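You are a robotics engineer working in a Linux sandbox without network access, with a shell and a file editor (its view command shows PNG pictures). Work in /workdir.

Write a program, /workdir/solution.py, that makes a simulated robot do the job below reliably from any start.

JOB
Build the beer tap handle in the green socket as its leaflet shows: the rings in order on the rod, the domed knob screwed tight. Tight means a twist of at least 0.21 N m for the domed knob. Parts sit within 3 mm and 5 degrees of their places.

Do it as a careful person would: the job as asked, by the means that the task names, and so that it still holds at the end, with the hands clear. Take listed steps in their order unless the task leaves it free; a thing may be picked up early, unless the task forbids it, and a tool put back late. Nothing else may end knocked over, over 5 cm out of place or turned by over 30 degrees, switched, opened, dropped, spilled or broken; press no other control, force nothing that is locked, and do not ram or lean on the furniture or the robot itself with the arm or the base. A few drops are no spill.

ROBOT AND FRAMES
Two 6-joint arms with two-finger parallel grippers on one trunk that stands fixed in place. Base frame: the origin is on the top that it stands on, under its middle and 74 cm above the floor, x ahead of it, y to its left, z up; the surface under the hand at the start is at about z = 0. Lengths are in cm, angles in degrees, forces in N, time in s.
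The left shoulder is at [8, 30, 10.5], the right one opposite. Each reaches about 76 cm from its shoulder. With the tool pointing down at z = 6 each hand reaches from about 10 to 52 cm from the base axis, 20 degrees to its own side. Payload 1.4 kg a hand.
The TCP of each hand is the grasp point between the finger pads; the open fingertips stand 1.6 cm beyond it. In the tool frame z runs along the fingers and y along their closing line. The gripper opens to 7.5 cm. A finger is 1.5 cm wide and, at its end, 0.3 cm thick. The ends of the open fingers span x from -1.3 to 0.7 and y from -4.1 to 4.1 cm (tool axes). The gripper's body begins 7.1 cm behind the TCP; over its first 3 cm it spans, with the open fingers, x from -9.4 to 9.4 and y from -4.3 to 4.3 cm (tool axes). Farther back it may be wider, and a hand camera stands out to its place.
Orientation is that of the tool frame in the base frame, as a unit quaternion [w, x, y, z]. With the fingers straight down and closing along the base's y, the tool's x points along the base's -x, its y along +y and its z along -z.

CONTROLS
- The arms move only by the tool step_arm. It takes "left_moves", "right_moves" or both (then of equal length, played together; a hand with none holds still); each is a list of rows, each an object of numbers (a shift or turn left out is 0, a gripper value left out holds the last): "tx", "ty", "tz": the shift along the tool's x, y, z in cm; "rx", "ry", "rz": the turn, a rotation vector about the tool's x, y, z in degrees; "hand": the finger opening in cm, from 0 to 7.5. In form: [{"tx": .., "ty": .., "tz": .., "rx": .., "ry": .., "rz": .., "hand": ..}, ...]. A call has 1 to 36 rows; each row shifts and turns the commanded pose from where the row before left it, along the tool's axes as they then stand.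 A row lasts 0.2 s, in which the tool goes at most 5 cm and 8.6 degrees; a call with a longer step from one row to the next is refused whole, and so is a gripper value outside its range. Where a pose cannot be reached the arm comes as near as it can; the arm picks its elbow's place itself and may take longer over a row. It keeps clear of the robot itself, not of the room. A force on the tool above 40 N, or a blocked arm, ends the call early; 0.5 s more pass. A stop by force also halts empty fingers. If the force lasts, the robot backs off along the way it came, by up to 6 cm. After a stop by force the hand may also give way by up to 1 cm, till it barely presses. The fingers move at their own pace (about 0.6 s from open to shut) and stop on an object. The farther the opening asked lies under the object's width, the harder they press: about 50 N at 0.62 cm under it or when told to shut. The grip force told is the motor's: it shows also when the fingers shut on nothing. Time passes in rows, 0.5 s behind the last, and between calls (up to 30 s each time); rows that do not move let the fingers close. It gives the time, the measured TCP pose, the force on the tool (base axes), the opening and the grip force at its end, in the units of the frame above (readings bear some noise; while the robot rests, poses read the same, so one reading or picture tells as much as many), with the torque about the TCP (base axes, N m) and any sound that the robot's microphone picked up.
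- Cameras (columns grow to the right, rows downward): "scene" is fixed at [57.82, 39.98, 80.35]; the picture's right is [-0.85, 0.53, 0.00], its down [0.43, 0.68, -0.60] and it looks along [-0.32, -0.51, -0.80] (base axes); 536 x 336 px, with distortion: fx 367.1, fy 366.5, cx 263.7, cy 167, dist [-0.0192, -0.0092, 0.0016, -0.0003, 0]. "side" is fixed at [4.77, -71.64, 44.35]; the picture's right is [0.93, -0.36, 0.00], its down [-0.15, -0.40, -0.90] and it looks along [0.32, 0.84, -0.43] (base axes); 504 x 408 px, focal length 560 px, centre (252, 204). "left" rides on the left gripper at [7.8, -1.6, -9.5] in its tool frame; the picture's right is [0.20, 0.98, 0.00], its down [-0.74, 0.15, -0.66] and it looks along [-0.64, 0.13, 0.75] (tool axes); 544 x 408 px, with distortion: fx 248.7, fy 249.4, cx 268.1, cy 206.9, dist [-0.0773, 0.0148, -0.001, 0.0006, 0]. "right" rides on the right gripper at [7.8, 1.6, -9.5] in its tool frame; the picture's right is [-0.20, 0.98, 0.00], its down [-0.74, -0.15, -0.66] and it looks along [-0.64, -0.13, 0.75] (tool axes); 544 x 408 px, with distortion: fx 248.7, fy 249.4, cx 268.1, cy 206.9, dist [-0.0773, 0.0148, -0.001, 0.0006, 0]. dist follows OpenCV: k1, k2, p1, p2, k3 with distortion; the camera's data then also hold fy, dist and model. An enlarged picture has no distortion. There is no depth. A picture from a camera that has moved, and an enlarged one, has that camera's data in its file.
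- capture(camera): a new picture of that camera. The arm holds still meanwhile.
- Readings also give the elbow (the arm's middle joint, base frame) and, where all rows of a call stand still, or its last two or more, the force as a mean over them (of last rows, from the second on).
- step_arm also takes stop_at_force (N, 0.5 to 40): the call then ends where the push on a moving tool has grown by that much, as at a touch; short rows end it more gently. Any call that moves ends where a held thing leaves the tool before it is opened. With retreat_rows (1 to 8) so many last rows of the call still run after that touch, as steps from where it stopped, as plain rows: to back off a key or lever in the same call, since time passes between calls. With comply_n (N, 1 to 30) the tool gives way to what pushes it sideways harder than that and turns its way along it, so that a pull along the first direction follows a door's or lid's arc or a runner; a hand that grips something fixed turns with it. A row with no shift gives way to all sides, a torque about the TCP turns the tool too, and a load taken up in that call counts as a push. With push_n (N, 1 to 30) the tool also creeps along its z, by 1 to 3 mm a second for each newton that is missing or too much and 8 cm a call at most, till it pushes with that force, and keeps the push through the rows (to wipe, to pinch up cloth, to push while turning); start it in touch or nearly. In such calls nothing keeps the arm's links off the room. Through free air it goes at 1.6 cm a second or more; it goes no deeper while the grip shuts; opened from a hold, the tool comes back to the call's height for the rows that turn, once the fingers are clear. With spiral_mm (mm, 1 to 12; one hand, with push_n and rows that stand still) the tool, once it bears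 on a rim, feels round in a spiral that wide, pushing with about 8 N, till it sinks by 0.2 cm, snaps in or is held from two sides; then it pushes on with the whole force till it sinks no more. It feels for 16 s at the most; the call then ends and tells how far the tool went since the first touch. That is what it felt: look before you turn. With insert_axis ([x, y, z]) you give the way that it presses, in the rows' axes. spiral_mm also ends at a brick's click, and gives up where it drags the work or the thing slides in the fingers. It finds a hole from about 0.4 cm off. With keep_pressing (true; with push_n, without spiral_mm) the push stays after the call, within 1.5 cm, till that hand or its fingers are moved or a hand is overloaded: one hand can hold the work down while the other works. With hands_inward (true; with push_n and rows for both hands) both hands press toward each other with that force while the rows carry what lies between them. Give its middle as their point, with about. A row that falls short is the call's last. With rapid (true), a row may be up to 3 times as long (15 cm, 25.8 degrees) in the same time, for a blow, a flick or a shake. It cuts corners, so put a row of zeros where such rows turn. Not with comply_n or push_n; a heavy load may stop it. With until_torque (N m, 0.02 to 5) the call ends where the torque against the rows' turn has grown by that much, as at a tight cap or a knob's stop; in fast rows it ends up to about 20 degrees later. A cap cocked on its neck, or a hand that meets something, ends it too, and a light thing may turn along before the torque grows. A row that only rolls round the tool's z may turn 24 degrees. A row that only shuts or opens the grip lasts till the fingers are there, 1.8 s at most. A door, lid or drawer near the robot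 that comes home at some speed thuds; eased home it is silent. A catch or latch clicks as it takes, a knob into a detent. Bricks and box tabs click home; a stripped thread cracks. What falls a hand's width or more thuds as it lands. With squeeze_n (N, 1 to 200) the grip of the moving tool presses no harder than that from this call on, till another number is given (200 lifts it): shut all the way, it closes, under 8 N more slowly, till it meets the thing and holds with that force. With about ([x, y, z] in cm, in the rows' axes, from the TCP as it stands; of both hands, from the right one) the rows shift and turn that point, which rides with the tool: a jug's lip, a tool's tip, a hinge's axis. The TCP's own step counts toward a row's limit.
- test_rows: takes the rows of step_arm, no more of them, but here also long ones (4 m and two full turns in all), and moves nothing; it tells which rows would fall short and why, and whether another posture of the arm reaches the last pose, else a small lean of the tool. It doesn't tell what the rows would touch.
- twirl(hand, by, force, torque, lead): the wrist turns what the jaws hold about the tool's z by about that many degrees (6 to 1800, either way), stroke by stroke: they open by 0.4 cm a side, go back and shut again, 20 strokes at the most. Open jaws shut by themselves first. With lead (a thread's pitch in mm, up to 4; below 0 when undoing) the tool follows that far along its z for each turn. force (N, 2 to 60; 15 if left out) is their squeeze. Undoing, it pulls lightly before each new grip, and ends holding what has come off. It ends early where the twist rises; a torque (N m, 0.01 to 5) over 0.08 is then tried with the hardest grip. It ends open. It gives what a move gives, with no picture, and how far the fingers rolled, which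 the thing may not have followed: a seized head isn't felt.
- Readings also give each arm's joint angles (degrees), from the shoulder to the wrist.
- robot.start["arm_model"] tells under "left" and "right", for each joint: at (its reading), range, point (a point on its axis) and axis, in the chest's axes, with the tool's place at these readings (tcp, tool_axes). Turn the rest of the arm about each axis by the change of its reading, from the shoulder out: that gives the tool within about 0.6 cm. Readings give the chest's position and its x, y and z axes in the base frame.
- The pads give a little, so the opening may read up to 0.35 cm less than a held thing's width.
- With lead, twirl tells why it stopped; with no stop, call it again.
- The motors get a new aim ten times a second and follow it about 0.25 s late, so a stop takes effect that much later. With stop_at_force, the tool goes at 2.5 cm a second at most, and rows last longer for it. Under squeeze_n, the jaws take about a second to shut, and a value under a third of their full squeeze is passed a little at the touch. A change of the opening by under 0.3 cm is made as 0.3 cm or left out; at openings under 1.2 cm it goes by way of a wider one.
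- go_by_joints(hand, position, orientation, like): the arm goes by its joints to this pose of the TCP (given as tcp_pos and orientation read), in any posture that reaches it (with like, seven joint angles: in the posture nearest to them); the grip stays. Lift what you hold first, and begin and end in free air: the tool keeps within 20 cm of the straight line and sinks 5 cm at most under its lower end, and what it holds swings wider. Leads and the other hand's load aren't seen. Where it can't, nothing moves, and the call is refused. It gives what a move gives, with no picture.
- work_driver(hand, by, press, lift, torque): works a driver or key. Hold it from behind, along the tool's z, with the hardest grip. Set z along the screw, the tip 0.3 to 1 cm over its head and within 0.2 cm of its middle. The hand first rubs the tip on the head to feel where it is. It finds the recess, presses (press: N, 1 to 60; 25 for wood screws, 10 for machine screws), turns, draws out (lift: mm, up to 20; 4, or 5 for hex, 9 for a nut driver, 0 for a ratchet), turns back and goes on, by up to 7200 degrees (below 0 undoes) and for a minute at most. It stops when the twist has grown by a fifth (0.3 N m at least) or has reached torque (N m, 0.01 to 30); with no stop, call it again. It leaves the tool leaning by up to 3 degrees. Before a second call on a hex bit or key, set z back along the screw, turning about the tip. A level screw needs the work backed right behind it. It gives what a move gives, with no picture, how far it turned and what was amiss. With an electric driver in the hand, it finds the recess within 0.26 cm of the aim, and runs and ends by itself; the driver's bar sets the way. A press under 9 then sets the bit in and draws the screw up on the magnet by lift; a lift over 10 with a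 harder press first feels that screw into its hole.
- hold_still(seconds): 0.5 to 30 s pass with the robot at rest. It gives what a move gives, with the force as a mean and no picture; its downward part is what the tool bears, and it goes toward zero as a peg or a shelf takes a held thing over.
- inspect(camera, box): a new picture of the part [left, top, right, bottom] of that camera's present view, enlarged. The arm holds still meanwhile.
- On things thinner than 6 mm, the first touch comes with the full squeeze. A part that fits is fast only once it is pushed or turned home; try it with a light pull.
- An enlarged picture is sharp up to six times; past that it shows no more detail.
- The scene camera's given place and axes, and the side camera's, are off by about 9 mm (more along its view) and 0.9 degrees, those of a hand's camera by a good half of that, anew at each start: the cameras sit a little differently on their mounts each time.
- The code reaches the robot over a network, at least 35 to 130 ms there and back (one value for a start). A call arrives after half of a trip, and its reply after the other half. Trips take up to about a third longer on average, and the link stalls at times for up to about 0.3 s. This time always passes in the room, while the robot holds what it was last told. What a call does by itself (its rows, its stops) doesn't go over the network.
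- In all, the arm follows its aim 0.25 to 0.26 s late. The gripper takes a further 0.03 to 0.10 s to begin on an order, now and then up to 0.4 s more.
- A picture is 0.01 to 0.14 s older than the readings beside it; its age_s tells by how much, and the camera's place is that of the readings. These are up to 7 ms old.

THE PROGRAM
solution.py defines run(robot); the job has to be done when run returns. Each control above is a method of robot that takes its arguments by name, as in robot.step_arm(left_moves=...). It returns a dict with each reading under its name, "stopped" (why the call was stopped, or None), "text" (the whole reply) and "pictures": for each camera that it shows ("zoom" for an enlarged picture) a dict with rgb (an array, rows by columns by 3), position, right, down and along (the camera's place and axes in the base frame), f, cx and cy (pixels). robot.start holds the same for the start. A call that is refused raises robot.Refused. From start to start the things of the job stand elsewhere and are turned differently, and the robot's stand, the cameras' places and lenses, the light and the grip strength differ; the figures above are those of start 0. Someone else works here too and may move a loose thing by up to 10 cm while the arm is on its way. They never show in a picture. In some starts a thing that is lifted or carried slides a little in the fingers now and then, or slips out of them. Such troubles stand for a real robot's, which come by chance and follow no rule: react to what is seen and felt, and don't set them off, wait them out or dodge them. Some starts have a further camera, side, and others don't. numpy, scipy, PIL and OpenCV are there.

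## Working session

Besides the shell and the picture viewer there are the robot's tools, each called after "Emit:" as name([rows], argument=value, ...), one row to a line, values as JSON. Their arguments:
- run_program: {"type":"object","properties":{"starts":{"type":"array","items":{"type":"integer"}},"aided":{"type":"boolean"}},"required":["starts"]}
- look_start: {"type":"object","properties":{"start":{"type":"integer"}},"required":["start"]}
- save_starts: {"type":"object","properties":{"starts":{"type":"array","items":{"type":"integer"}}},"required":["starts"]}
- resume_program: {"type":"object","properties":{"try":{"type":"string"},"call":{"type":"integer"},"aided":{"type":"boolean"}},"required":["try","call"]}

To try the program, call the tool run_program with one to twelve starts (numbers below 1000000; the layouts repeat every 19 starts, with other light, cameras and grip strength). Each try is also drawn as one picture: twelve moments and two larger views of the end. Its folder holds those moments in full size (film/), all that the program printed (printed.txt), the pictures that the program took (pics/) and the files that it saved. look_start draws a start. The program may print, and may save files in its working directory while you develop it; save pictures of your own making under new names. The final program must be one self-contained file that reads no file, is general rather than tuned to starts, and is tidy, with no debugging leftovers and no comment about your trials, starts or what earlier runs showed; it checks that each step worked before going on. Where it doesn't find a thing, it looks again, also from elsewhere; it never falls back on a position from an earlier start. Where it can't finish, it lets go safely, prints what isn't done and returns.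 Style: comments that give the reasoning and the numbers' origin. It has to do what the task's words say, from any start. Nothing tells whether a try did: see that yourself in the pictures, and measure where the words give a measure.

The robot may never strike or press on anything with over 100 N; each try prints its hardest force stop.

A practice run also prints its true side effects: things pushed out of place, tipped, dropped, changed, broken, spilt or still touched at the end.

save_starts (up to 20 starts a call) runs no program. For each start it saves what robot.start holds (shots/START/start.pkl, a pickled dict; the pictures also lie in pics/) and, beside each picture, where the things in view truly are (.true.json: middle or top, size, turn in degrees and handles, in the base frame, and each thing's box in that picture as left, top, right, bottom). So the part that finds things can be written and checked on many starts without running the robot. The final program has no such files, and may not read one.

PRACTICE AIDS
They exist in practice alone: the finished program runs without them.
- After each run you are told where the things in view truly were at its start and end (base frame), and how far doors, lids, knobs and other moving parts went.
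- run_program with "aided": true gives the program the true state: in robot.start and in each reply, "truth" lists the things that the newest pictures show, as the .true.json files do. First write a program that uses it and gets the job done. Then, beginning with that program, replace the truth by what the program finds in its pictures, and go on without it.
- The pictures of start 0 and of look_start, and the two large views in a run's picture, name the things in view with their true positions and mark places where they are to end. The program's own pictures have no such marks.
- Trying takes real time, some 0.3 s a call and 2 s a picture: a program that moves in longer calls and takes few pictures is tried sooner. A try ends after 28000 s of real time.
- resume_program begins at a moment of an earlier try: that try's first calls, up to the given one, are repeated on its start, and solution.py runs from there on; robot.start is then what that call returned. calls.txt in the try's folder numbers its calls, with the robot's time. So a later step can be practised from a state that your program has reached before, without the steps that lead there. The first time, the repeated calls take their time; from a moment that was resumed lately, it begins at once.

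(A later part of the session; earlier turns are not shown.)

```bash
cd /workdir; cat > tab.py <<'E'
import json,glob,pickle,numpy as np
for s in range(19):
    try: t=json.load(open(f'shots/{s}/pics/000_scene.true.json'))
    except: continue
    d=pickle.load(open(f'shots/{s}/start.pkl','rb'))
    print('---',s,list(d['pictures']),d['left_tcp_pos'],d['right_tcp_pos'],d['pictures']['scene']['position'],d['pictures']['scene']['rgb'].shape,d['pictures']['left']['rgb'].shape,d['pictures']['left']['f'],d['pictures']['side']['position'] if 'side' in d['pictures'] else None)
    for th in t['things']:
        print('   ',th['name'],th['centre'],th['size'],th['yaw'],th['tilt'],th['foot_top_z'])
E
python3 tab.py | grep -v -E "slat|sleeve|peg" | head -230
```

```text
--- 0 ['scene', 'right', 'left', 'side'] [39.66, 29.5, 12.95] [39.61, -29.53, 12.77] [57.82 39.98 80.35] (336, 536, 3) (408, 544, 3) 248.7 [  4.77 -71.64  44.35]
    core rod [43.0, -17.0, 8.6] [2.5, 2.5, 16.4] -70.0 0 [0.4, 16.8]
    brown foot ring [47.5, 15.1, 1.1] [2.9, 2.9, 2.2] -168.0 0 [0.0, 2.2]
    pale ring [30.0, -23.8, 0.8] [3.2, 3.2, 1.6] 115.0 0 [0.0, 1.6]
    red cone ring [34.4, -16.8, 1.2] [3.9, 3.9, 2.4] 39.0 0 [0.0, 2.4]
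    black ring [37.5, 13.4, 0.8] [4.2, 4.2, 1.5] 108.0 0 [0.0, 1.5]
    label barrel [45.2, 6.8, 1.5] [4.2, 4.2, 3.0] 135.0 0 [0.0, 3.0]
    oak shoulder ring [33.5, 5.3, 0.8] [4.2, 4.2, 1.6] -136.0 0 [0.0, 1.6]
    domed knob [46.0, 20.6, 1.6] [3.2, 3.2, 3.2] -18.0 0 [0.0, 3.2]
    leaflet [60.4, -9.3, 13.3] [42.0, 19.3, 26.5] -91.0 0 [0.0, 26.5]
--- 1 ['scene', 'right', 'left', 'side'] [39.69, 29.58, 12.94] [39.7, -29.12, 12.83] [-31.5  -80.13  90.25] (336, 536, 3) (408, 544, 3) 248.7 [ -27.98 -109.37   35.61]
    core rod [43.0, -27.0, 8.6] [2.5, 2.5, 16.4] -73.0 0 [0.4, 16.8]
    brown foot ring [37.0, -30.6, 1.1] [2.9, 2.9, 2.2] -145.0 0 [0.0, 2.2]
    pale ring [28.6, -11.9, 0.8] [3.2, 3.2, 1.6] -118.0 0 [0.0, 1.6]
    red cone ring [45.9, -11.4, 1.2] [3.9, 3.9, 2.4] 82.0 0 [0.0, 2.4]
    black ring [27.8, -22.2, 0.8] [4.2, 4.2, 1.5] 97.0 0 [0.0, 1.5]
    label barrel [40.5, 2.3, 1.5] [4.2, 4.2, 3.0] 58.0 0 [0.0, 3.0]
    oak shoulder ring [27.1, -36.6, 0.8] [4.2, 4.2, 1.6] -72.0 0 [0.0, 1.6]
    domed knob [36.7, 10.0, 1.6] [3.2, 3.2, 3.2] -129.0 0 [0.0, 3.2]
    black thumb nut [37.5, 41.0, 12.5] [3.4, 3.4, 2.3] -90.0 0 [11.4, 13.7]
    clamp washer [37.5, 41.0, 10.7] [4.3, 4.3, 1.4] 90.0 0 [10.0, 11.4]
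    leaflet [61.9, 41.0, 13.3] [42.0, 19.3, 26.5] -90.0 0 [0.0, 26.5]
    leaflet [62.4, -16.5, 13.3] [42.0, 19.3, 26.5] -92.0 0 [0.0, 26.5]
--- 2 ['scene', 'right', 'left', 'side'] [39.72, 29.47, 12.75] [39.67, -29.52, 12.43] [-27.84  50.93 108.34] (336, 536, 3) (408, 544, 3) 248.7 [ -27.83 -134.62   75.76]
    core rod [38.0, -22.0, 8.6] [2.5, 2.5, 16.4] -70.0 0 [0.4, 16.8]
    brown foot ring [20.4, -12.1, 1.1] [2.9, 2.9, 2.2] 127.0 0 [0.0, 2.2]
    pale ring [28.6, -25.6, 0.8] [3.2, 3.2, 1.6] 122.0 0 [0.0, 1.6]
    red cone ring [35.9, 11.0, 1.2] [3.9, 3.9, 2.4] 153.0 0 [0.0, 2.4]
    black ring [20.7, -20.1, 0.8] [4.2, 4.2, 1.5] 113.0 0 [0.0, 1.5]
    label barrel [41.9, -6.7, 1.5] [4.2, 4.2, 3.0] -32.0 0 [0.0, 3.0]
    oak shoulder ring [18.9, 1.1, 0.8] [4.2, 4.2, 1.6] -123.0 0 [0.0, 1.6]
    domed knob [31.2, 3.0, 1.6] [3.2, 3.2, 3.2] -37.0 0 [0.0, 3.2]
    black thumb nut [32.5, 46.0, 12.5] [3.4, 3.4, 2.3] -90.0 0 [11.4, 13.7]
    clamp washer [32.5, 46.0, 10.7] [4.3, 4.3, 1.4] 90.0 0 [10.0, 11.4]
    leaflet [56.9, 46.0, 13.3] [42.0, 19.3, 26.5] -90.0 0 [0.0, 26.5]
--- 3 ['scene', 'right', 'left', 'side'] [39.64, 29.54, 12.68] [39.67, -29.56, 12.63] [47.74 59.15 70.68] (336, 536, 3) (408, 544, 3) 248.7 [  -7.22 -119.22   47.32]
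    core rod [43.6, -28.4, 8.6] [2.5, 2.5, 16.4] -72.0 12 [0.3, 16.9]
    brown foot ring [36.5, 10.4, 1.1] [2.9, 2.9, 2.2] 117.0 0 [0.0, 2.2]
    pale ring [48.1, -27.7, 0.8] [3.2, 3.2, 1.6] 58.0 0 [0.0, 1.6]
    red cone ring [23.7, -15.5, 1.2] [3.9, 3.9, 2.4] -166.0 0 [0.0, 2.4]
    black ring [27.8, -30.9, 0.8] [4.2, 4.2, 1.5] -57.0 0 [0.0, 1.5]
    label barrel [30.5, -20.0, 1.5] [4.2, 4.2, 3.0] 6.0 0 [0.0, 3.0]
    oak shoulder ring [40.3, -40.8, 0.8] [4.2, 4.2, 1.6] 4.0 0 [0.0, 1.6]
    domed knob [47.8, -14.3, 1.6] [3.2, 3.2, 3.2] -174.0 0 [0.0, 3.2]
    black thumb nut [37.5, 41.0, 12.5] [3.4, 3.4, 2.3] -90.0 0 [11.4, 13.7]
    clamp washer [37.5, 41.0, 10.7] [4.3, 4.3, 1.4] 90.0 0 [10.0, 11.4]
    leaflet [61.9, 41.0, 13.3] [42.0, 19.3, 26.5] -90.0 0 [0.0, 26.5]
    leaflet [62.9, -6.6, 13.3] [42.0, 19.3, 26.5] -89.0 0 [0.0, 26.5]
--- 4 ['scene', 'right', 'left', 'side'] [39.57, 29.5, 12.1] [39.8, -29.52, 12.37] [-15.81  52.06  70.2 ] (336, 536, 3) (408, 544, 3) 248.7 [ 42.71 -72.35  49.72]
    core rod [33.0, -22.0, 8.6] [2.5, 2.5, 16.4] -70.0 0 [0.4, 16.8]
    brown foot ring [17.2, -3.1, 1.1] [2.9, 2.9, 2.2] 104.0 0 [0.0, 2.2]
    pale ring [19.0, -9.9, 0.8] [3.2, 3.2, 1.6] -135.0 0 [0.0, 1.6]
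    red cone ring [22.3, 4.7, 1.2] [3.9, 3.9, 2.4] 149.0 0 [0.0, 2.4]
    black ring [32.7, 3.7, 0.8] [4.2, 4.2, 1.5] -31.0 0 [0.0, 1.5]
    label barrel [36.1, -14.0, 1.5] [4.2, 4.2, 3.0] 113.0 0 [0.0, 3.0]
    oak shoulder ring [27.2, -28.9, 0.8] [4.2, 4.2, 1.6] -64.0 0 [0.0, 1.6]
    domed knob [19.0, 14.4, 1.6] [3.2, 3.2, 3.2] -26.0 0 [0.0, 3.2]
    leaflet [51.9, 46.0, 13.3] [42.0, 19.3, 26.5] -90.0 0 [0.0, 26.5]
    leaflet [52.1, -11.0, 13.3] [42.0, 19.3, 26.5] -89.0 0 [0.0, 26.5]
    leaflet [46.4, -65.2, 13.3] [42.0, 19.3, 26.5] -90.0 0 [0.0, 26.5]
--- 5 ['scene', 'right', 'left', 'side'] [39.71, 29.49, 12.76] [39.72, -29.31, 12.78] [-6.74 34.31 88.88] (336, 536, 3) (408, 544, 3) 248.7 [ -17.16 -116.03   35.6 ]
    core rod [42.9, -26.7, 8.6] [2.5, 2.5, 16.4] -74.0 2 [0.4, 16.9]
    brown foot ring [14.1, -23.7, 1.1] [2.9, 2.9, 2.2] -120.0 0 [0.0, 2.2]
    pale ring [39.8, -34.9, 0.8] [3.2, 3.2, 1.6] 119.0 0 [0.0, 1.6]
    red cone ring [47.6, -2.6, 1.2] [3.9, 3.9, 2.4] 55.0 0 [0.0, 2.4]
    black ring [22.0, -20.2, 0.8] [4.2, 4.2, 1.5] -109.0 0 [0.0, 1.5]
    label barrel [32.0, 0.5, 1.5] [4.2, 4.2, 3.0] 171.0 0 [0.0, 3.0]
    oak shoulder ring [48.3, -29.1, 0.8] [4.2, 4.2, 1.6] -97.0 0 [0.0, 1.6]
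    domed knob [47.3, -17.3, 1.6] [3.2, 3.2, 3.2] -35.0 0 [0.0, 3.2]
    black thumb nut [37.5, 41.0, 12.5] [3.4, 3.4, 2.3] -90.0 0 [11.4, 13.7]
    clamp washer [37.5, 41.0, 10.7] [4.3, 4.3, 1.4] 90.0 0 [10.0, 11.4]
    leaflet [61.9, 41.0, 13.3] [42.0, 19.3, 26.5] -90.0 0 [0.0, 26.5]
    leaflet [62.4, -17.5, 13.3] [42.0, 19.3, 26.5] -90.0 0 [0.0, 26.5]
--- 6 ['scene', 'right', 'left', 'side'] [39.32, 29.56, 11.95] [39.82, -29.59, 12.36] [-26.85  48.27  74.83] (336, 536, 3) (408, 544, 3) 248.7 [ 36.4  -80.97  47.73]
    core rod [38.0, -22.0, 8.6] [2.5, 2.5, 16.4] -70.0 0 [0.4, 16.8]
    brown foot ring [26.1, 5.8, 1.1] [2.9, 2.9, 2.2] -169.0 0 [0.0, 2.2]
    pale ring [26.7, -28.9, 0.8] [3.2, 3.2, 1.6] -130.0 0 [0.0, 1.6]
    red cone ring [40.0, 6.0, 1.2] [3.9, 3.9, 2.4] -96.0 0 [0.0, 2.4]
    black ring [13.8, -23.0, 0.8] [4.2, 4.2, 1.5] -142.0 0 [0.0, 1.5]
    label barrel [26.6, 13.2, 1.5] [4.2, 4.2, 3.0] -22.0 0 [0.0, 3.0]
    oak shoulder ring [38.8, -3.6, 0.8] [4.2, 4.2, 1.6] -115.0 0 [0.0, 1.6]
    domed knob [18.1, -10.3, 1.6] [3.2, 3.2, 3.2] 63.0 0 [0.0, 3.2]
    black thumb nut [32.5, 46.0, 12.5] [3.4, 3.4, 2.3] -90.0 0 [11.4, 13.7]
    clamp washer [32.5, 46.0, 10.7] [4.3, 4.3, 1.4] 90.0 0 [10.0, 11.4]
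    leaflet [57.3, -14.2, 13.3] [42.0, 19.3, 26.5] -88.0 0 [0.0, 26.5]
    leaflet [56.9, 46.0, 13.3] [42.0, 19.3, 26.5] -90.0 0 [0.0, 26.5]
--- 7 ['scene', 'right', 'left', 'side'] [39.59, 29.51, 12.14] [39.65, -29.56, 12.42] [-18.89  59.35 114.17] (336, 536, 3) (408, 544, 3) 248.7 [  32.97 -123.04   39.94]
    core rod [33.0, -27.0, 8.6] [2.5, 2.5, 16.4] -70.0 0 [0.4, 16.8]
    brown foot ring [37.2, -20.9, 1.1] [2.9, 2.9, 2.2] -54.0 0 [0.0, 2.2]
    pale ring [15.4, -16.3, 0.8] [3.2, 3.2, 1.6] -11.0 0 [0.0, 1.6]
    red cone ring [26.8, -1.0, 1.2] [3.9, 3.9, 2.4] -152.0 0 [0.0, 2.4]
    black ring [36.6, -13.7, 0.8] [4.2, 4.2, 1.5] 67.0 0 [0.0, 1.5]
    label barrel [29.3, -37.4, 1.5] [4.2, 4.2, 3.0] -164.0 0 [0.0, 3.0]
    oak shoulder ring [16.6, -9.4, 0.8] [4.2, 4.2, 1.6] 98.0 0 [0.0, 1.6]
    domed knob [24.8, 11.5, 1.6] [3.2, 3.2, 3.2] -158.0 0 [0.0, 3.2]
    black thumb nut [27.5, 41.0, 12.5] [3.4, 3.4, 2.3] -90.0 0 [11.4, 13.7]
    leaflet [51.9, 41.0, 13.3] [42.0, 19.3, 26.5] -90.0 0 [0.0, 26.5]
    clamp washer [27.5, 41.0, 10.7] [4.3, 4.3, 1.4] 90.0 0 [10.0, 11.4]
    leaflet [52.4, -16.0, 13.3] [42.0, 19.3, 26.5] -88.0 0 [0.0, 26.5]
--- 8 ['scene', 'right', 'left', 'side'] [39.79, 29.51, 10.8] [39.74, -29.78, 12.39] [-22.23  52.95 114.29] (336, 536, 3) (408, 544, 3) 248.7 [ 24.13 -83.76  34.13]
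    core rod [38.0, -22.0, 8.6] [2.5, 2.5, 16.4] -70.0 0 [0.4, 16.8]
    brown foot ring [30.5, -19.9, 1.1] [2.9, 2.9, 2.2] -110.0 0 [0.0, 2.2]
    pale ring [17.2, -18.9, 0.8] [3.2, 3.2, 1.6] 57.0 0 [0.0, 1.6]
    red cone ring [48.1, 12.4, 1.2] [3.9, 3.9, 2.4] 92.0 0 [0.0, 2.4]
    black ring [28.3, -30.2, 0.8] [4.2, 4.2, 1.5] -145.0 0 [0.0, 1.5]
    label barrel [17.9, 3.9, 1.5] [4.2, 4.2, 3.0] -54.0 0 [0.0, 3.0]
    oak shoulder ring [17.0, -9.3, 0.8] [4.2, 4.2, 1.6] 127.0 0 [0.0, 1.6]
    domed knob [32.2, 7.3, 1.6] [3.2, 3.2, 3.2] 6.0 0 [0.0, 3.2]
    clamp washer [32.5, 46.0, 10.7] [4.3, 4.3, 1.4] 90.0 0 [10.0, 11.4]
    black thumb nut [32.5, 46.0, 12.5] [3.4, 3.4, 2.3] -90.0 0 [11.4, 13.7]
    leaflet [55.9, -15.7, 13.3] [42.0, 19.3, 26.5] -93.0 0 [0.0, 26.5]
    leaflet [56.9, 46.0, 13.3] [42.0, 19.3, 26.5] -90.0 0 [0.0, 26.5]
--- 9 ['scene', 'right', 'left', 'side'] [39.6, 29.53, 12.3] [39.5, -30.07, 12.73] [-3.01 46.39 84.4 ] (336, 536, 3) (408, 544, 3) 248.7 [ 8.000e-02 -8.494e+01  3.061e+01]
    core rod [43.2, -32.5, 8.6] [2.5, 2.5, 16.4] -73.0 3 [0.4, 16.9]
    brown foot ring [41.3, 0.5, 1.1] [2.9, 2.9, 2.2] 164.0 0 [0.0, 2.2]
    pale ring [25.7, -10.6, 0.8] [3.2, 3.2, 1.6] -23.0 0 [0.0, 1.6]
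    red cone ring [47.0, -16.4, 1.2] [3.9, 3.9, 2.4] 137.0 0 [0.0, 2.4]
    black ring [36.0, -10.3, 0.8] [4.2, 4.2, 1.5] 143.0 0 [0.0, 1.5]
    label barrel [31.5, 8.9, 1.5] [4.2, 4.2, 3.0] -112.0 0 [0.0, 3.0]
    oak shoulder ring [46.6, -24.7, 0.8] [4.2, 4.2, 1.6] 102.0 0 [0.0, 1.6]
    domed knob [42.8, -5.2, 1.6] [3.2, 3.2, 3.2] -148.0 0 [0.0, 3.2]
    black thumb nut [37.5, 36.0, 12.5] [3.4, 3.4, 2.3] -90.0 0 [11.4, 13.7]
    clamp washer [37.5, 36.0, 10.7] [4.3, 4.3, 1.4] 90.0 0 [10.0, 11.4]
    leaflet [61.9, 36.0, 13.3] [42.0, 19.3, 26.5] -90.0 0 [0.0, 26.5]
    leaflet [61.9, -20.0, 13.3] [42.0, 19.3, 26.5] -90.0 0 [0.0, 26.5]
--- 10 ['scene', 'right', 'left', 'side'] [39.66, 29.53, 13.33] [39.8, -29.5, 12.73] [-6.64 34.54 83.78] (336, 536, 3) (408, 544, 3) 248.7 [ 15.17 -76.71  48.24]
    core rod [43.0, -17.0, 8.6] [2.5, 2.5, 16.4] -70.0 0 [0.4, 16.8]
    brown foot ring [31.4, -12.8, 1.1] [2.9, 2.9, 2.2] 75.0 0 [0.0, 2.2]
    pale ring [23.0, -25.6, 0.8] [3.2, 3.2, 1.6] 41.0 0 [0.0, 1.6]
    red cone ring [23.8, 5.4, 1.2] [3.9, 3.9, 2.4] -137.0 0 [0.0, 2.4]
    black ring [30.7, -30.7, 0.8] [4.2, 4.2, 1.5] -123.0 0 [0.0, 1.5]
    label barrel [36.4, 5.7, 1.5] [4.2, 4.2, 3.0] -54.0 0 [0.0, 3.0]
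    oak shoulder ring [32.1, -23.2, 0.8] [4.2, 4.2, 1.6] -88.0 0 [0.0, 1.6]
    domed knob [24.1, -9.7, 1.6] [3.2, 3.2, 3.2] 137.0 0 [0.0, 3.2]
    clamp washer [37.5, 51.0, 10.7] [4.3, 4.3, 1.4] 90.0 0 [10.0, 11.4]
--- 11 ['scene', 'right', 'left', 'side'] [39.7, 29.52, 13.16] [39.57, -29.5, 12.83] [-1.46 42.14 83.15] (336, 536, 3) (408, 544, 3) 248.7 [  7.21 -79.52  36.79]
    core rod [38.0, -17.0, 8.6] [2.5, 2.5, 16.4] -70.0 0 [0.4, 16.8]
    brown foot ring [34.4, 5.7, 1.1] [2.9, 2.9, 2.2] 85.0 0 [0.0, 2.2]
    pale ring [40.2, 13.0, 0.8] [3.2, 3.2, 1.6] 18.0 0 [0.0, 1.6]
    red cone ring [28.6, 11.4, 1.2] [3.9, 3.9, 2.4] 144.0 0 [0.0, 2.4]
    black ring [42.3, -29.3, 0.8] [4.2, 4.2, 1.5] -78.0 0 [0.0, 1.5]
    label barrel [18.1, -1.0, 1.5] [4.2, 4.2, 3.0] -57.0 0 [0.0, 3.0]
    oak shoulder ring [41.5, -5.8, 0.8] [4.2, 4.2, 1.6] -30.0 0 [0.0, 1.6]
    domed knob [28.1, 19.3, 1.6] [3.2, 3.2, 3.2] 59.0 0 [0.0, 3.2]
    leaflet [56.9, 51.0, 13.3] [42.0, 19.3, 26.5] -90.0 0 [0.0, 26.5]
    leaflet [56.9, -5.0, 13.3] [42.0, 19.3, 26.5] -90.0 0 [0.0, 26.5]
--- 12 ['scene', 'right', 'left', 'side'] [39.84, 29.48, 12.12] [39.65, -29.49, 12.46] [-10.49  41.21  78.2 ] (336, 536, 3) (408, 544, 3) 248.7 [ 11.18 -80.36  42.76]
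    core rod [43.0, -22.0, 8.6] [2.5, 2.5, 16.4] -70.0 0 [0.4, 16.8]
    brown foot ring [19.6, -9.1, 1.1] [2.9, 2.9, 2.2] 11.0 0 [0.0, 2.2]
    pale ring [46.7, -13.4, 0.8] [3.2, 3.2, 1.6] -100.0 0 [0.0, 1.6]
    red cone ring [41.2, 10.6, 1.2] [3.9, 3.9, 2.4] 143.0 0 [0.0, 2.4]
    black ring [39.9, 2.8, 0.8] [4.2, 4.2, 1.5] -153.0 0 [0.0, 1.5]
    label barrel [32.6, 2.2, 1.5] [4.2, 4.2, 3.0] 73.0 0 [0.0, 3.0]
    oak shoulder ring [27.4, -32.2, 0.8] [4.2, 4.2, 1.6] 83.0 0 [0.0, 1.6]
    domed knob [24.0, 4.8, 1.6] [3.2, 3.2, 3.2] 89.0 0 [0.0, 3.2]
    black thumb nut [37.5, 46.0, 12.5] [3.4, 3.4, 2.3] -90.0 0 [11.4, 13.7]
    clamp washer [37.5, 46.0, 10.7] [4.3, 4.3, 1.4] 90.0 0 [10.0, 11.4]
    leaflet [61.9, 46.0, 13.3] [42.0, 19.3, 26.5] -90.0 0 [0.0, 26.5]
--- 13 ['scene', 'right', 'left', 'side'] [39.26, 29.55, 12.51] [39.62, -29.56, 12.74] [ 60.53 -35.36  80.25] (336, 536, 3) (408, 544, 3) 248.7 [-19.94  61.16  35.78]
    core rod [43.0, -17.0, 8.6] [2.5, 2.5, 16.4] -70.0 0 [0.4, 16.8]
    brown foot ring [46.0, -9.2, 1.1] [2.9, 2.9, 2.2] 33.0 0 [0.0, 2.2]
    pale ring [25.7, -3.9, 0.8] [3.2, 3.2, 1.6] 168.0 0 [0.0, 1.6]
    red cone ring [37.1, 11.4, 1.2] [3.9, 3.9, 2.4] -139.0 0 [0.0, 2.4]
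    black ring [26.0, -18.3, 0.8] [4.2, 4.2, 1.5] 151.0 0 [0.0, 1.5]
    label barrel [18.3, 2.5, 1.5] [4.2, 4.2, 3.0] -26.0 0 [0.0, 3.0]
    oak shoulder ring [35.5, -15.4, 0.8] [4.2, 4.2, 1.6] 121.0 0 [0.0, 1.6]
    domed knob [27.1, 11.5, 1.6] [3.2, 3.2, 3.2] 28.0 0 [0.0, 3.2]
    clamp washer [37.5, 51.0, 10.7] [4.3, 4.3, 1.4] 90.0 0 [10.0, 11.4]
--- 14 ['scene', 'right', 'left', 'side'] [39.6, 29.5, 12.19] [39.3, -29.51, 12.59] [  -5.45 -127.46  112.86] (336, 536, 3) (408, 544, 3) 248.7 [ -2.96 -81.38  32.1 ]
    core rod [38.0, -22.0, 8.6] [2.5, 2.5, 16.4] -70.0 0 [0.4, 16.8]
    brown foot ring [35.3, -2.0, 1.1] [2.9, 2.9, 2.2] -99.0 0 [0.0, 2.2]
    pale ring [29.2, -36.7, 0.8] [3.2, 3.2, 1.6] -28.0 0 [0.0, 1.6]
    red cone ring [22.2, 15.5, 1.2] [3.9, 3.9, 2.4] -143.0 0 [0.0, 2.4]
    black ring [42.5, 1.9, 0.8] [4.2, 4.2, 1.5] 17.0 0 [0.0, 1.5]
    label barrel [41.0, -13.3, 1.5] [4.2, 4.2, 3.0] -32.0 0 [0.0, 3.0]
    oak shoulder ring [30.2, -20.6, 0.8] [4.2, 4.2, 1.6] -118.0 0 [0.0, 1.6]
    domed knob [27.6, 0.2, 1.6] [3.2, 3.2, 3.2] -169.0 0 [0.0, 3.2]
    black thumb nut [32.5, 46.0, 12.5] [3.4, 3.4, 2.3] -90.0 0 [11.4, 13.7]
    clamp washer [32.5, 46.0, 10.7] [4.3, 4.3, 1.4] 90.0 0 [10.0, 11.4]
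    leaflet [56.9, 46.0, 13.3] [42.0, 19.3, 26.5] -90.0 0 [0.0, 26.5]
    leaflet [56.9, -10.0, 13.3] [42.0, 19.3, 26.5] -90.0 0 [0.0, 26.5]
--- 15 ['scene', 'right', 'left', 'side'] [39.65, 29.49, 12.82] [39.24, -29.75, 12.79] [-8.7  51.37 71.97] (336, 536, 3) (408, 544, 3) 248.7 [ -27.72 -109.14   47.59]
    core rod [43.2, -32.2, 8.6] [2.5, 2.5, 16.4] -72.0 2 [0.4, 16.9]
    brown foot ring [32.1, -4.8, 1.1] [2.9, 2.9, 2.2] 115.0 0 [0.0, 2.2]
    pale ring [48.1, -25.3, 0.8] [3.2, 3.2, 1.6] -103.0 0 [0.0, 1.6]
    red cone ring [40.2, 0.8, 1.2] [3.9, 3.9, 2.4] 52.0 0 [0.0, 2.4]
    black ring [44.4, -9.0, 0.8] [4.2, 4.2, 1.5] 143.0 0 [0.0, 1.5]
    label barrel [22.3, -26.1, 1.5] [4.2, 4.2, 3.0] 43.0 0 [0.0, 3.0]
    oak shoulder ring [27.7, -38.0, 0.8] [4.2, 4.2, 1.6] -174.0 0 [0.0, 1.6]
    domed knob [48.4, 10.1, 1.6] [3.2, 3.2, 3.2] -78.0 0 [0.0, 3.2]
    black thumb nut [37.5, 36.0, 12.5] [3.4, 3.4, 2.3] -90.0 0 [11.4, 13.7]
    clamp washer [37.5, 36.0, 10.7] [4.3, 4.3, 1.4] 90.0 0 [10.0, 11.4]
    leaflet [61.9, 36.0, 13.3] [42.0, 19.3, 26.5] -90.0 0 [0.0, 26.5]
    leaflet [62.1, -21.3, 13.3] [42.0, 19.3, 26.5] -88.0 0 [0.0, 26.5]
--- 17 ['scene', 'right', 'left', 'side'] [30.48, 29.6, 12.6] [30.46, -29.59, 12.74] [-28.82  50.29  70.12] (336, 536, 3) (408, 544, 3) 248.7 [ 15.97 -83.92  40.2 ]
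    core rod [28.0, -22.0, 8.6] [2.5, 2.5, 16.4] -70.0 0 [0.4, 16.8]
    brown foot ring [18.6, -27.3, 1.1] [2.9, 2.9, 2.2] 32.0 0 [0.0, 2.2]
    pale ring [18.8, -20.6, 0.8] [3.2, 3.2, 1.6] 148.0 0 [0.0, 1.6]
    red cone ring [15.6, 8.6, 1.2] [3.9, 3.9, 2.4] -76.0 0 [0.0, 2.4]
    black ring [27.9, -32.0, 0.8] [4.2, 4.2, 1.5] -74.0 0 [0.0, 1.5]
    label barrel [17.8, 1.0, 1.5] [4.2, 4.2, 3.0] -15.0 0 [0.0, 3.0]
    oak shoulder ring [11.9, -6.3, 0.8] [4.2, 4.2, 1.6] -94.0 0 [0.0, 1.6]
    domed knob [25.8, 7.9, 1.6] [3.2, 3.2, 3.2] 9.0 0 [0.0, 3.2]
    black thumb nut [22.5, 46.0, 12.5] [3.4, 3.4, 2.3] -90.0 0 [11.4, 13.7]
    clamp washer [22.5, 46.0, 10.7] [4.3, 4.3, 1.4] 90.0 0 [10.0, 11.4]
    leaflet [46.9, 46.0, 13.3] [42.0, 19.3, 26.5] -90.0 0 [0.0, 26.5]
    leaflet [47.4, -13.5, 13.3] [42.0, 19.3, 26.5] -90.0 0 [0.0, 26.5]
--- 18 ['scene', 'right', 'left', 'side'] [39.63, 29.5, 12.06] [39.64, -29.59, 12.4] [-0.59 44.29 82.69] (336, 536, 3) (408, 544, 3) 248.7 [ -44.28 -141.2    61.84]
    core rod [38.0, -22.0, 8.6] [2.5, 2.5, 16.4] -70.0 0 [0.4, 16.8]
    brown foot ring [31.8, -0.3, 1.1] [2.9, 2.9, 2.2] 149.0 0 [0.0, 2.2]
    pale ring [29.6, -32.4, 0.8] [3.2, 3.2, 1.6] -123.0 0 [0.0, 1.6]
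    red cone ring [21.8, -14.1, 1.2] [3.9, 3.9, 2.4] -144.0 0 [0.0, 2.4]
    black ring [37.9, -35.6, 0.8] [4.2, 4.2, 1.5] 172.0 0 [0.0, 1.5]
    label barrel [31.2, 7.0, 1.5] [4.2, 4.2, 3.0] 79.0 0 [0.0, 3.0]
    oak shoulder ring [30.4, -22.8, 0.8] [4.2, 4.2, 1.6] 10.0 0 [0.0, 1.6]
    domed knob [40.9, -13.6, 1.6] [3.2, 3.2, 3.2] 40.0 0 [0.0, 3.2]
    black thumb nut [32.5, 46.0, 12.5] [3.4, 3.4, 2.3] -90.0 0 [11.4, 13.7]
    clamp washer [32.5, 46.0, 10.7] [4.3, 4.3, 1.4] 90.0 0 [10.0, 11.4]
    leaflet [55.1, -17.5, 13.3] [42.0, 19.3, 26.5] -89.0 0 [0.0, 26.5]
    leaflet [56.9, 46.0, 13.3] [42.0, 19.3, 26.5] -90.0 0 [0.0, 26.5]
```

```bash
cd /workdir; python3 -c "
from PIL import Image
import glob,os
S=[s for s in range(19) if s!=16]
for k in range(3):
    W=Image.new('RGB',(1700,1300))
    for i,s in enumerate(S[k*6:k*6+6]):
        im=Image.open(f'shots/{s}/pics/000_scene.png'); print(s,im.size)
        f=min(850/im.width,433/im.height)
        im=im.resize((int(im.width*f),int(im.height*f)),Image.LANCZOS)
        W.paste(im,((i%2)*850,(i//2)*433))
    W.save(f'pics/sheet{k}.png')
"
```

```text
0 (536, 336)
1 (536, 336)
2 (536, 336)
3 (536, 336)
4 (536, 336)
5 (536, 336)
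6 (536, 336)
7 (536, 336)
8 (536, 336)
9 (536, 336)
10 (536, 336)
11 (536, 336)
12 (536, 336)
13 (536, 336)
14 (536, 336)
15 (536, 336)
17 (536, 336)
18 (536, 336)
```

View /workdir/pics/sheet0.png

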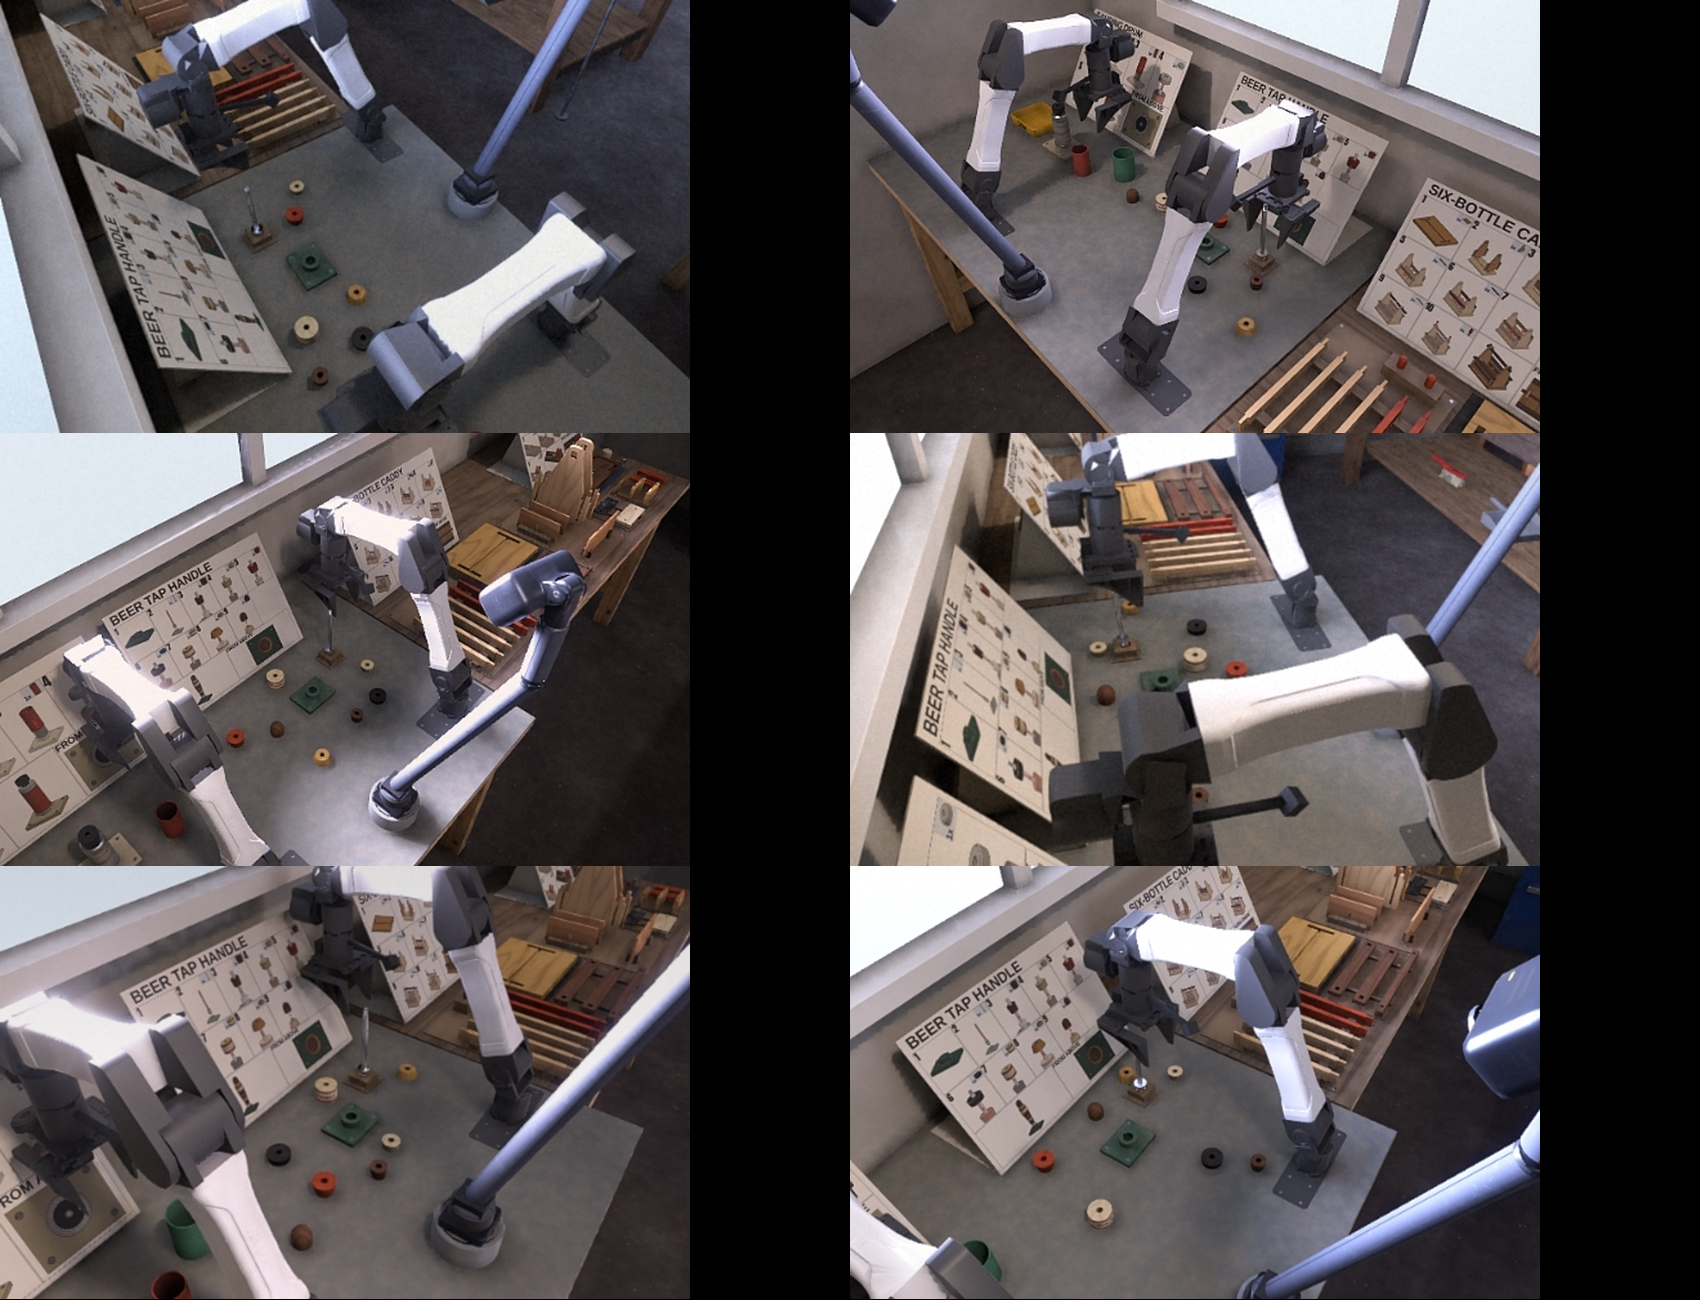

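View /workdir/pics/sheet1.png

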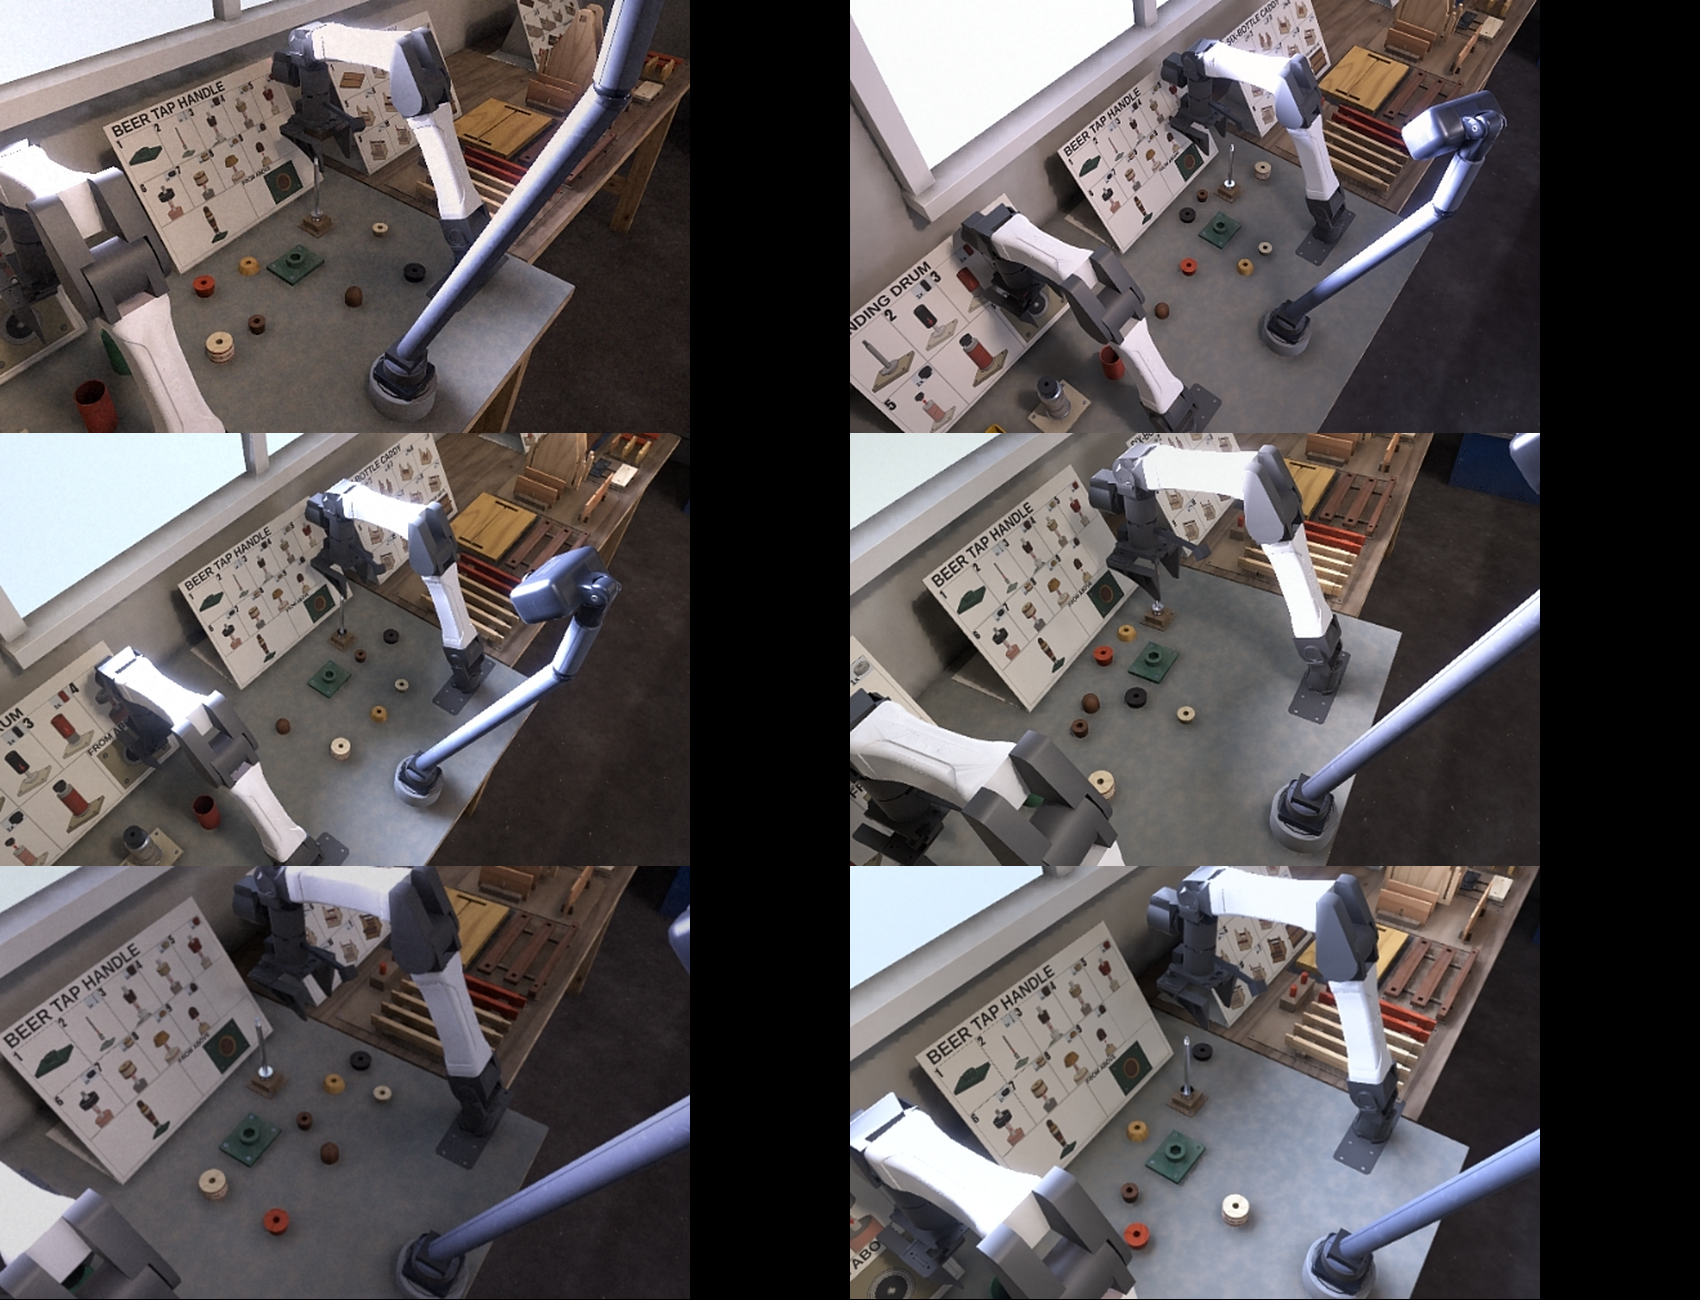

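View /workdir/pics/sheet2.png

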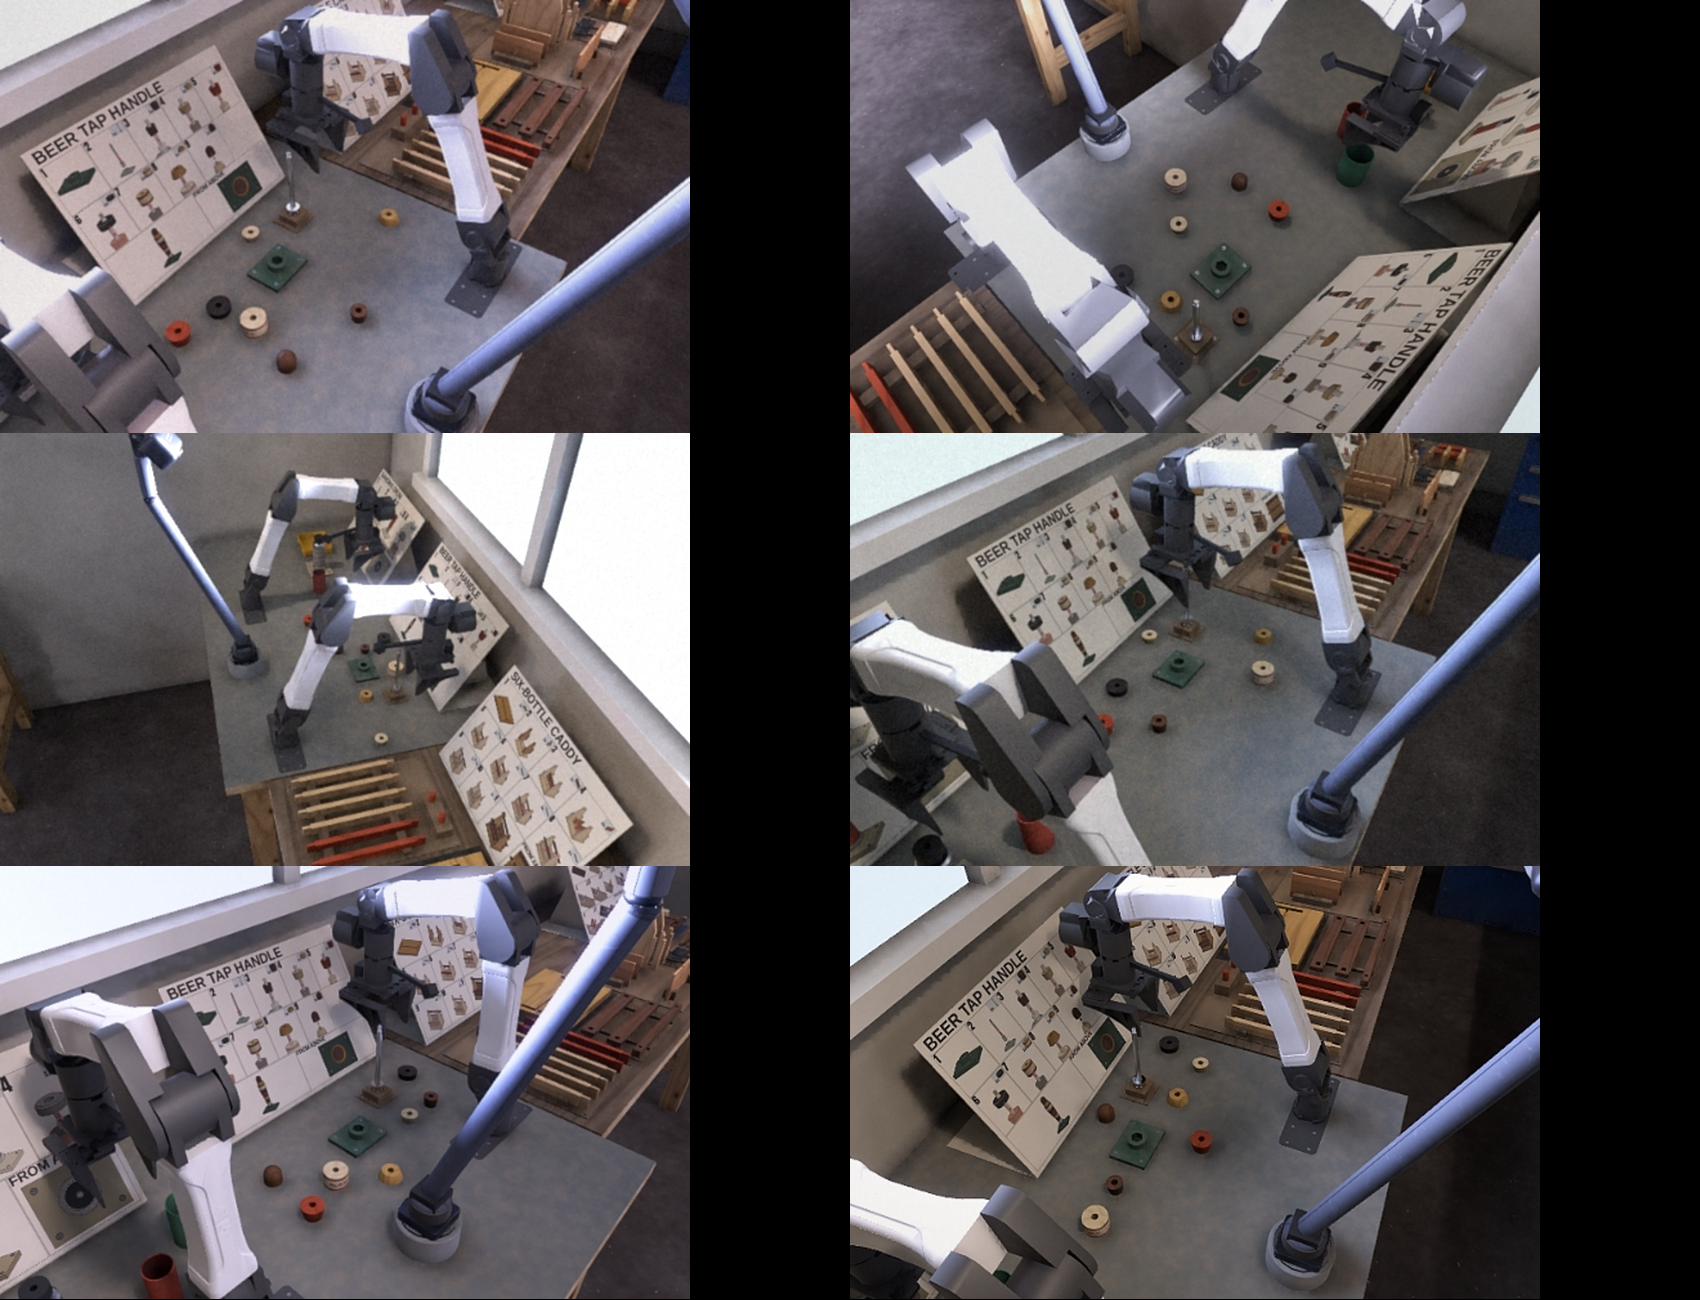

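```bash
cd /workdir; cat > solution.py <<'E'
import numpy as np
def run(robot):
    s=robot.start
    print([a for a in dir(robot) if not a.startswith('_')])
    print(s.get('truth'))
    r=robot.inspect(camera='scene',box=[0,50,200,260])
    print(r['text']); print({k:v for k,v in r['pictures']['zoom'].items() if k!='rgb'}, r['pictures']['zoom']['rgb'].shape)
    r=robot.inspect(camera='scene',box=[20,80,120,170])
    r=robot.inspect(camera='scene',box=[90,50,190,140])
    r=robot.inspect(camera='scene',box=[50,130,150,220])
    r=robot.inspect(camera='scene',box=[120,100,220,190])
    r=robot.inspect(camera='scene',box=[170,105,270,235])
    r=robot.inspect(camera='scene',box=[120,220,240,300])
    print(r['text']); print({k:v for k,v in r['pictures']['zoom'].items() if k!='rgb'}, r['pictures']['zoom']['rgb'].shape)
E
```

```text
(no output)
```

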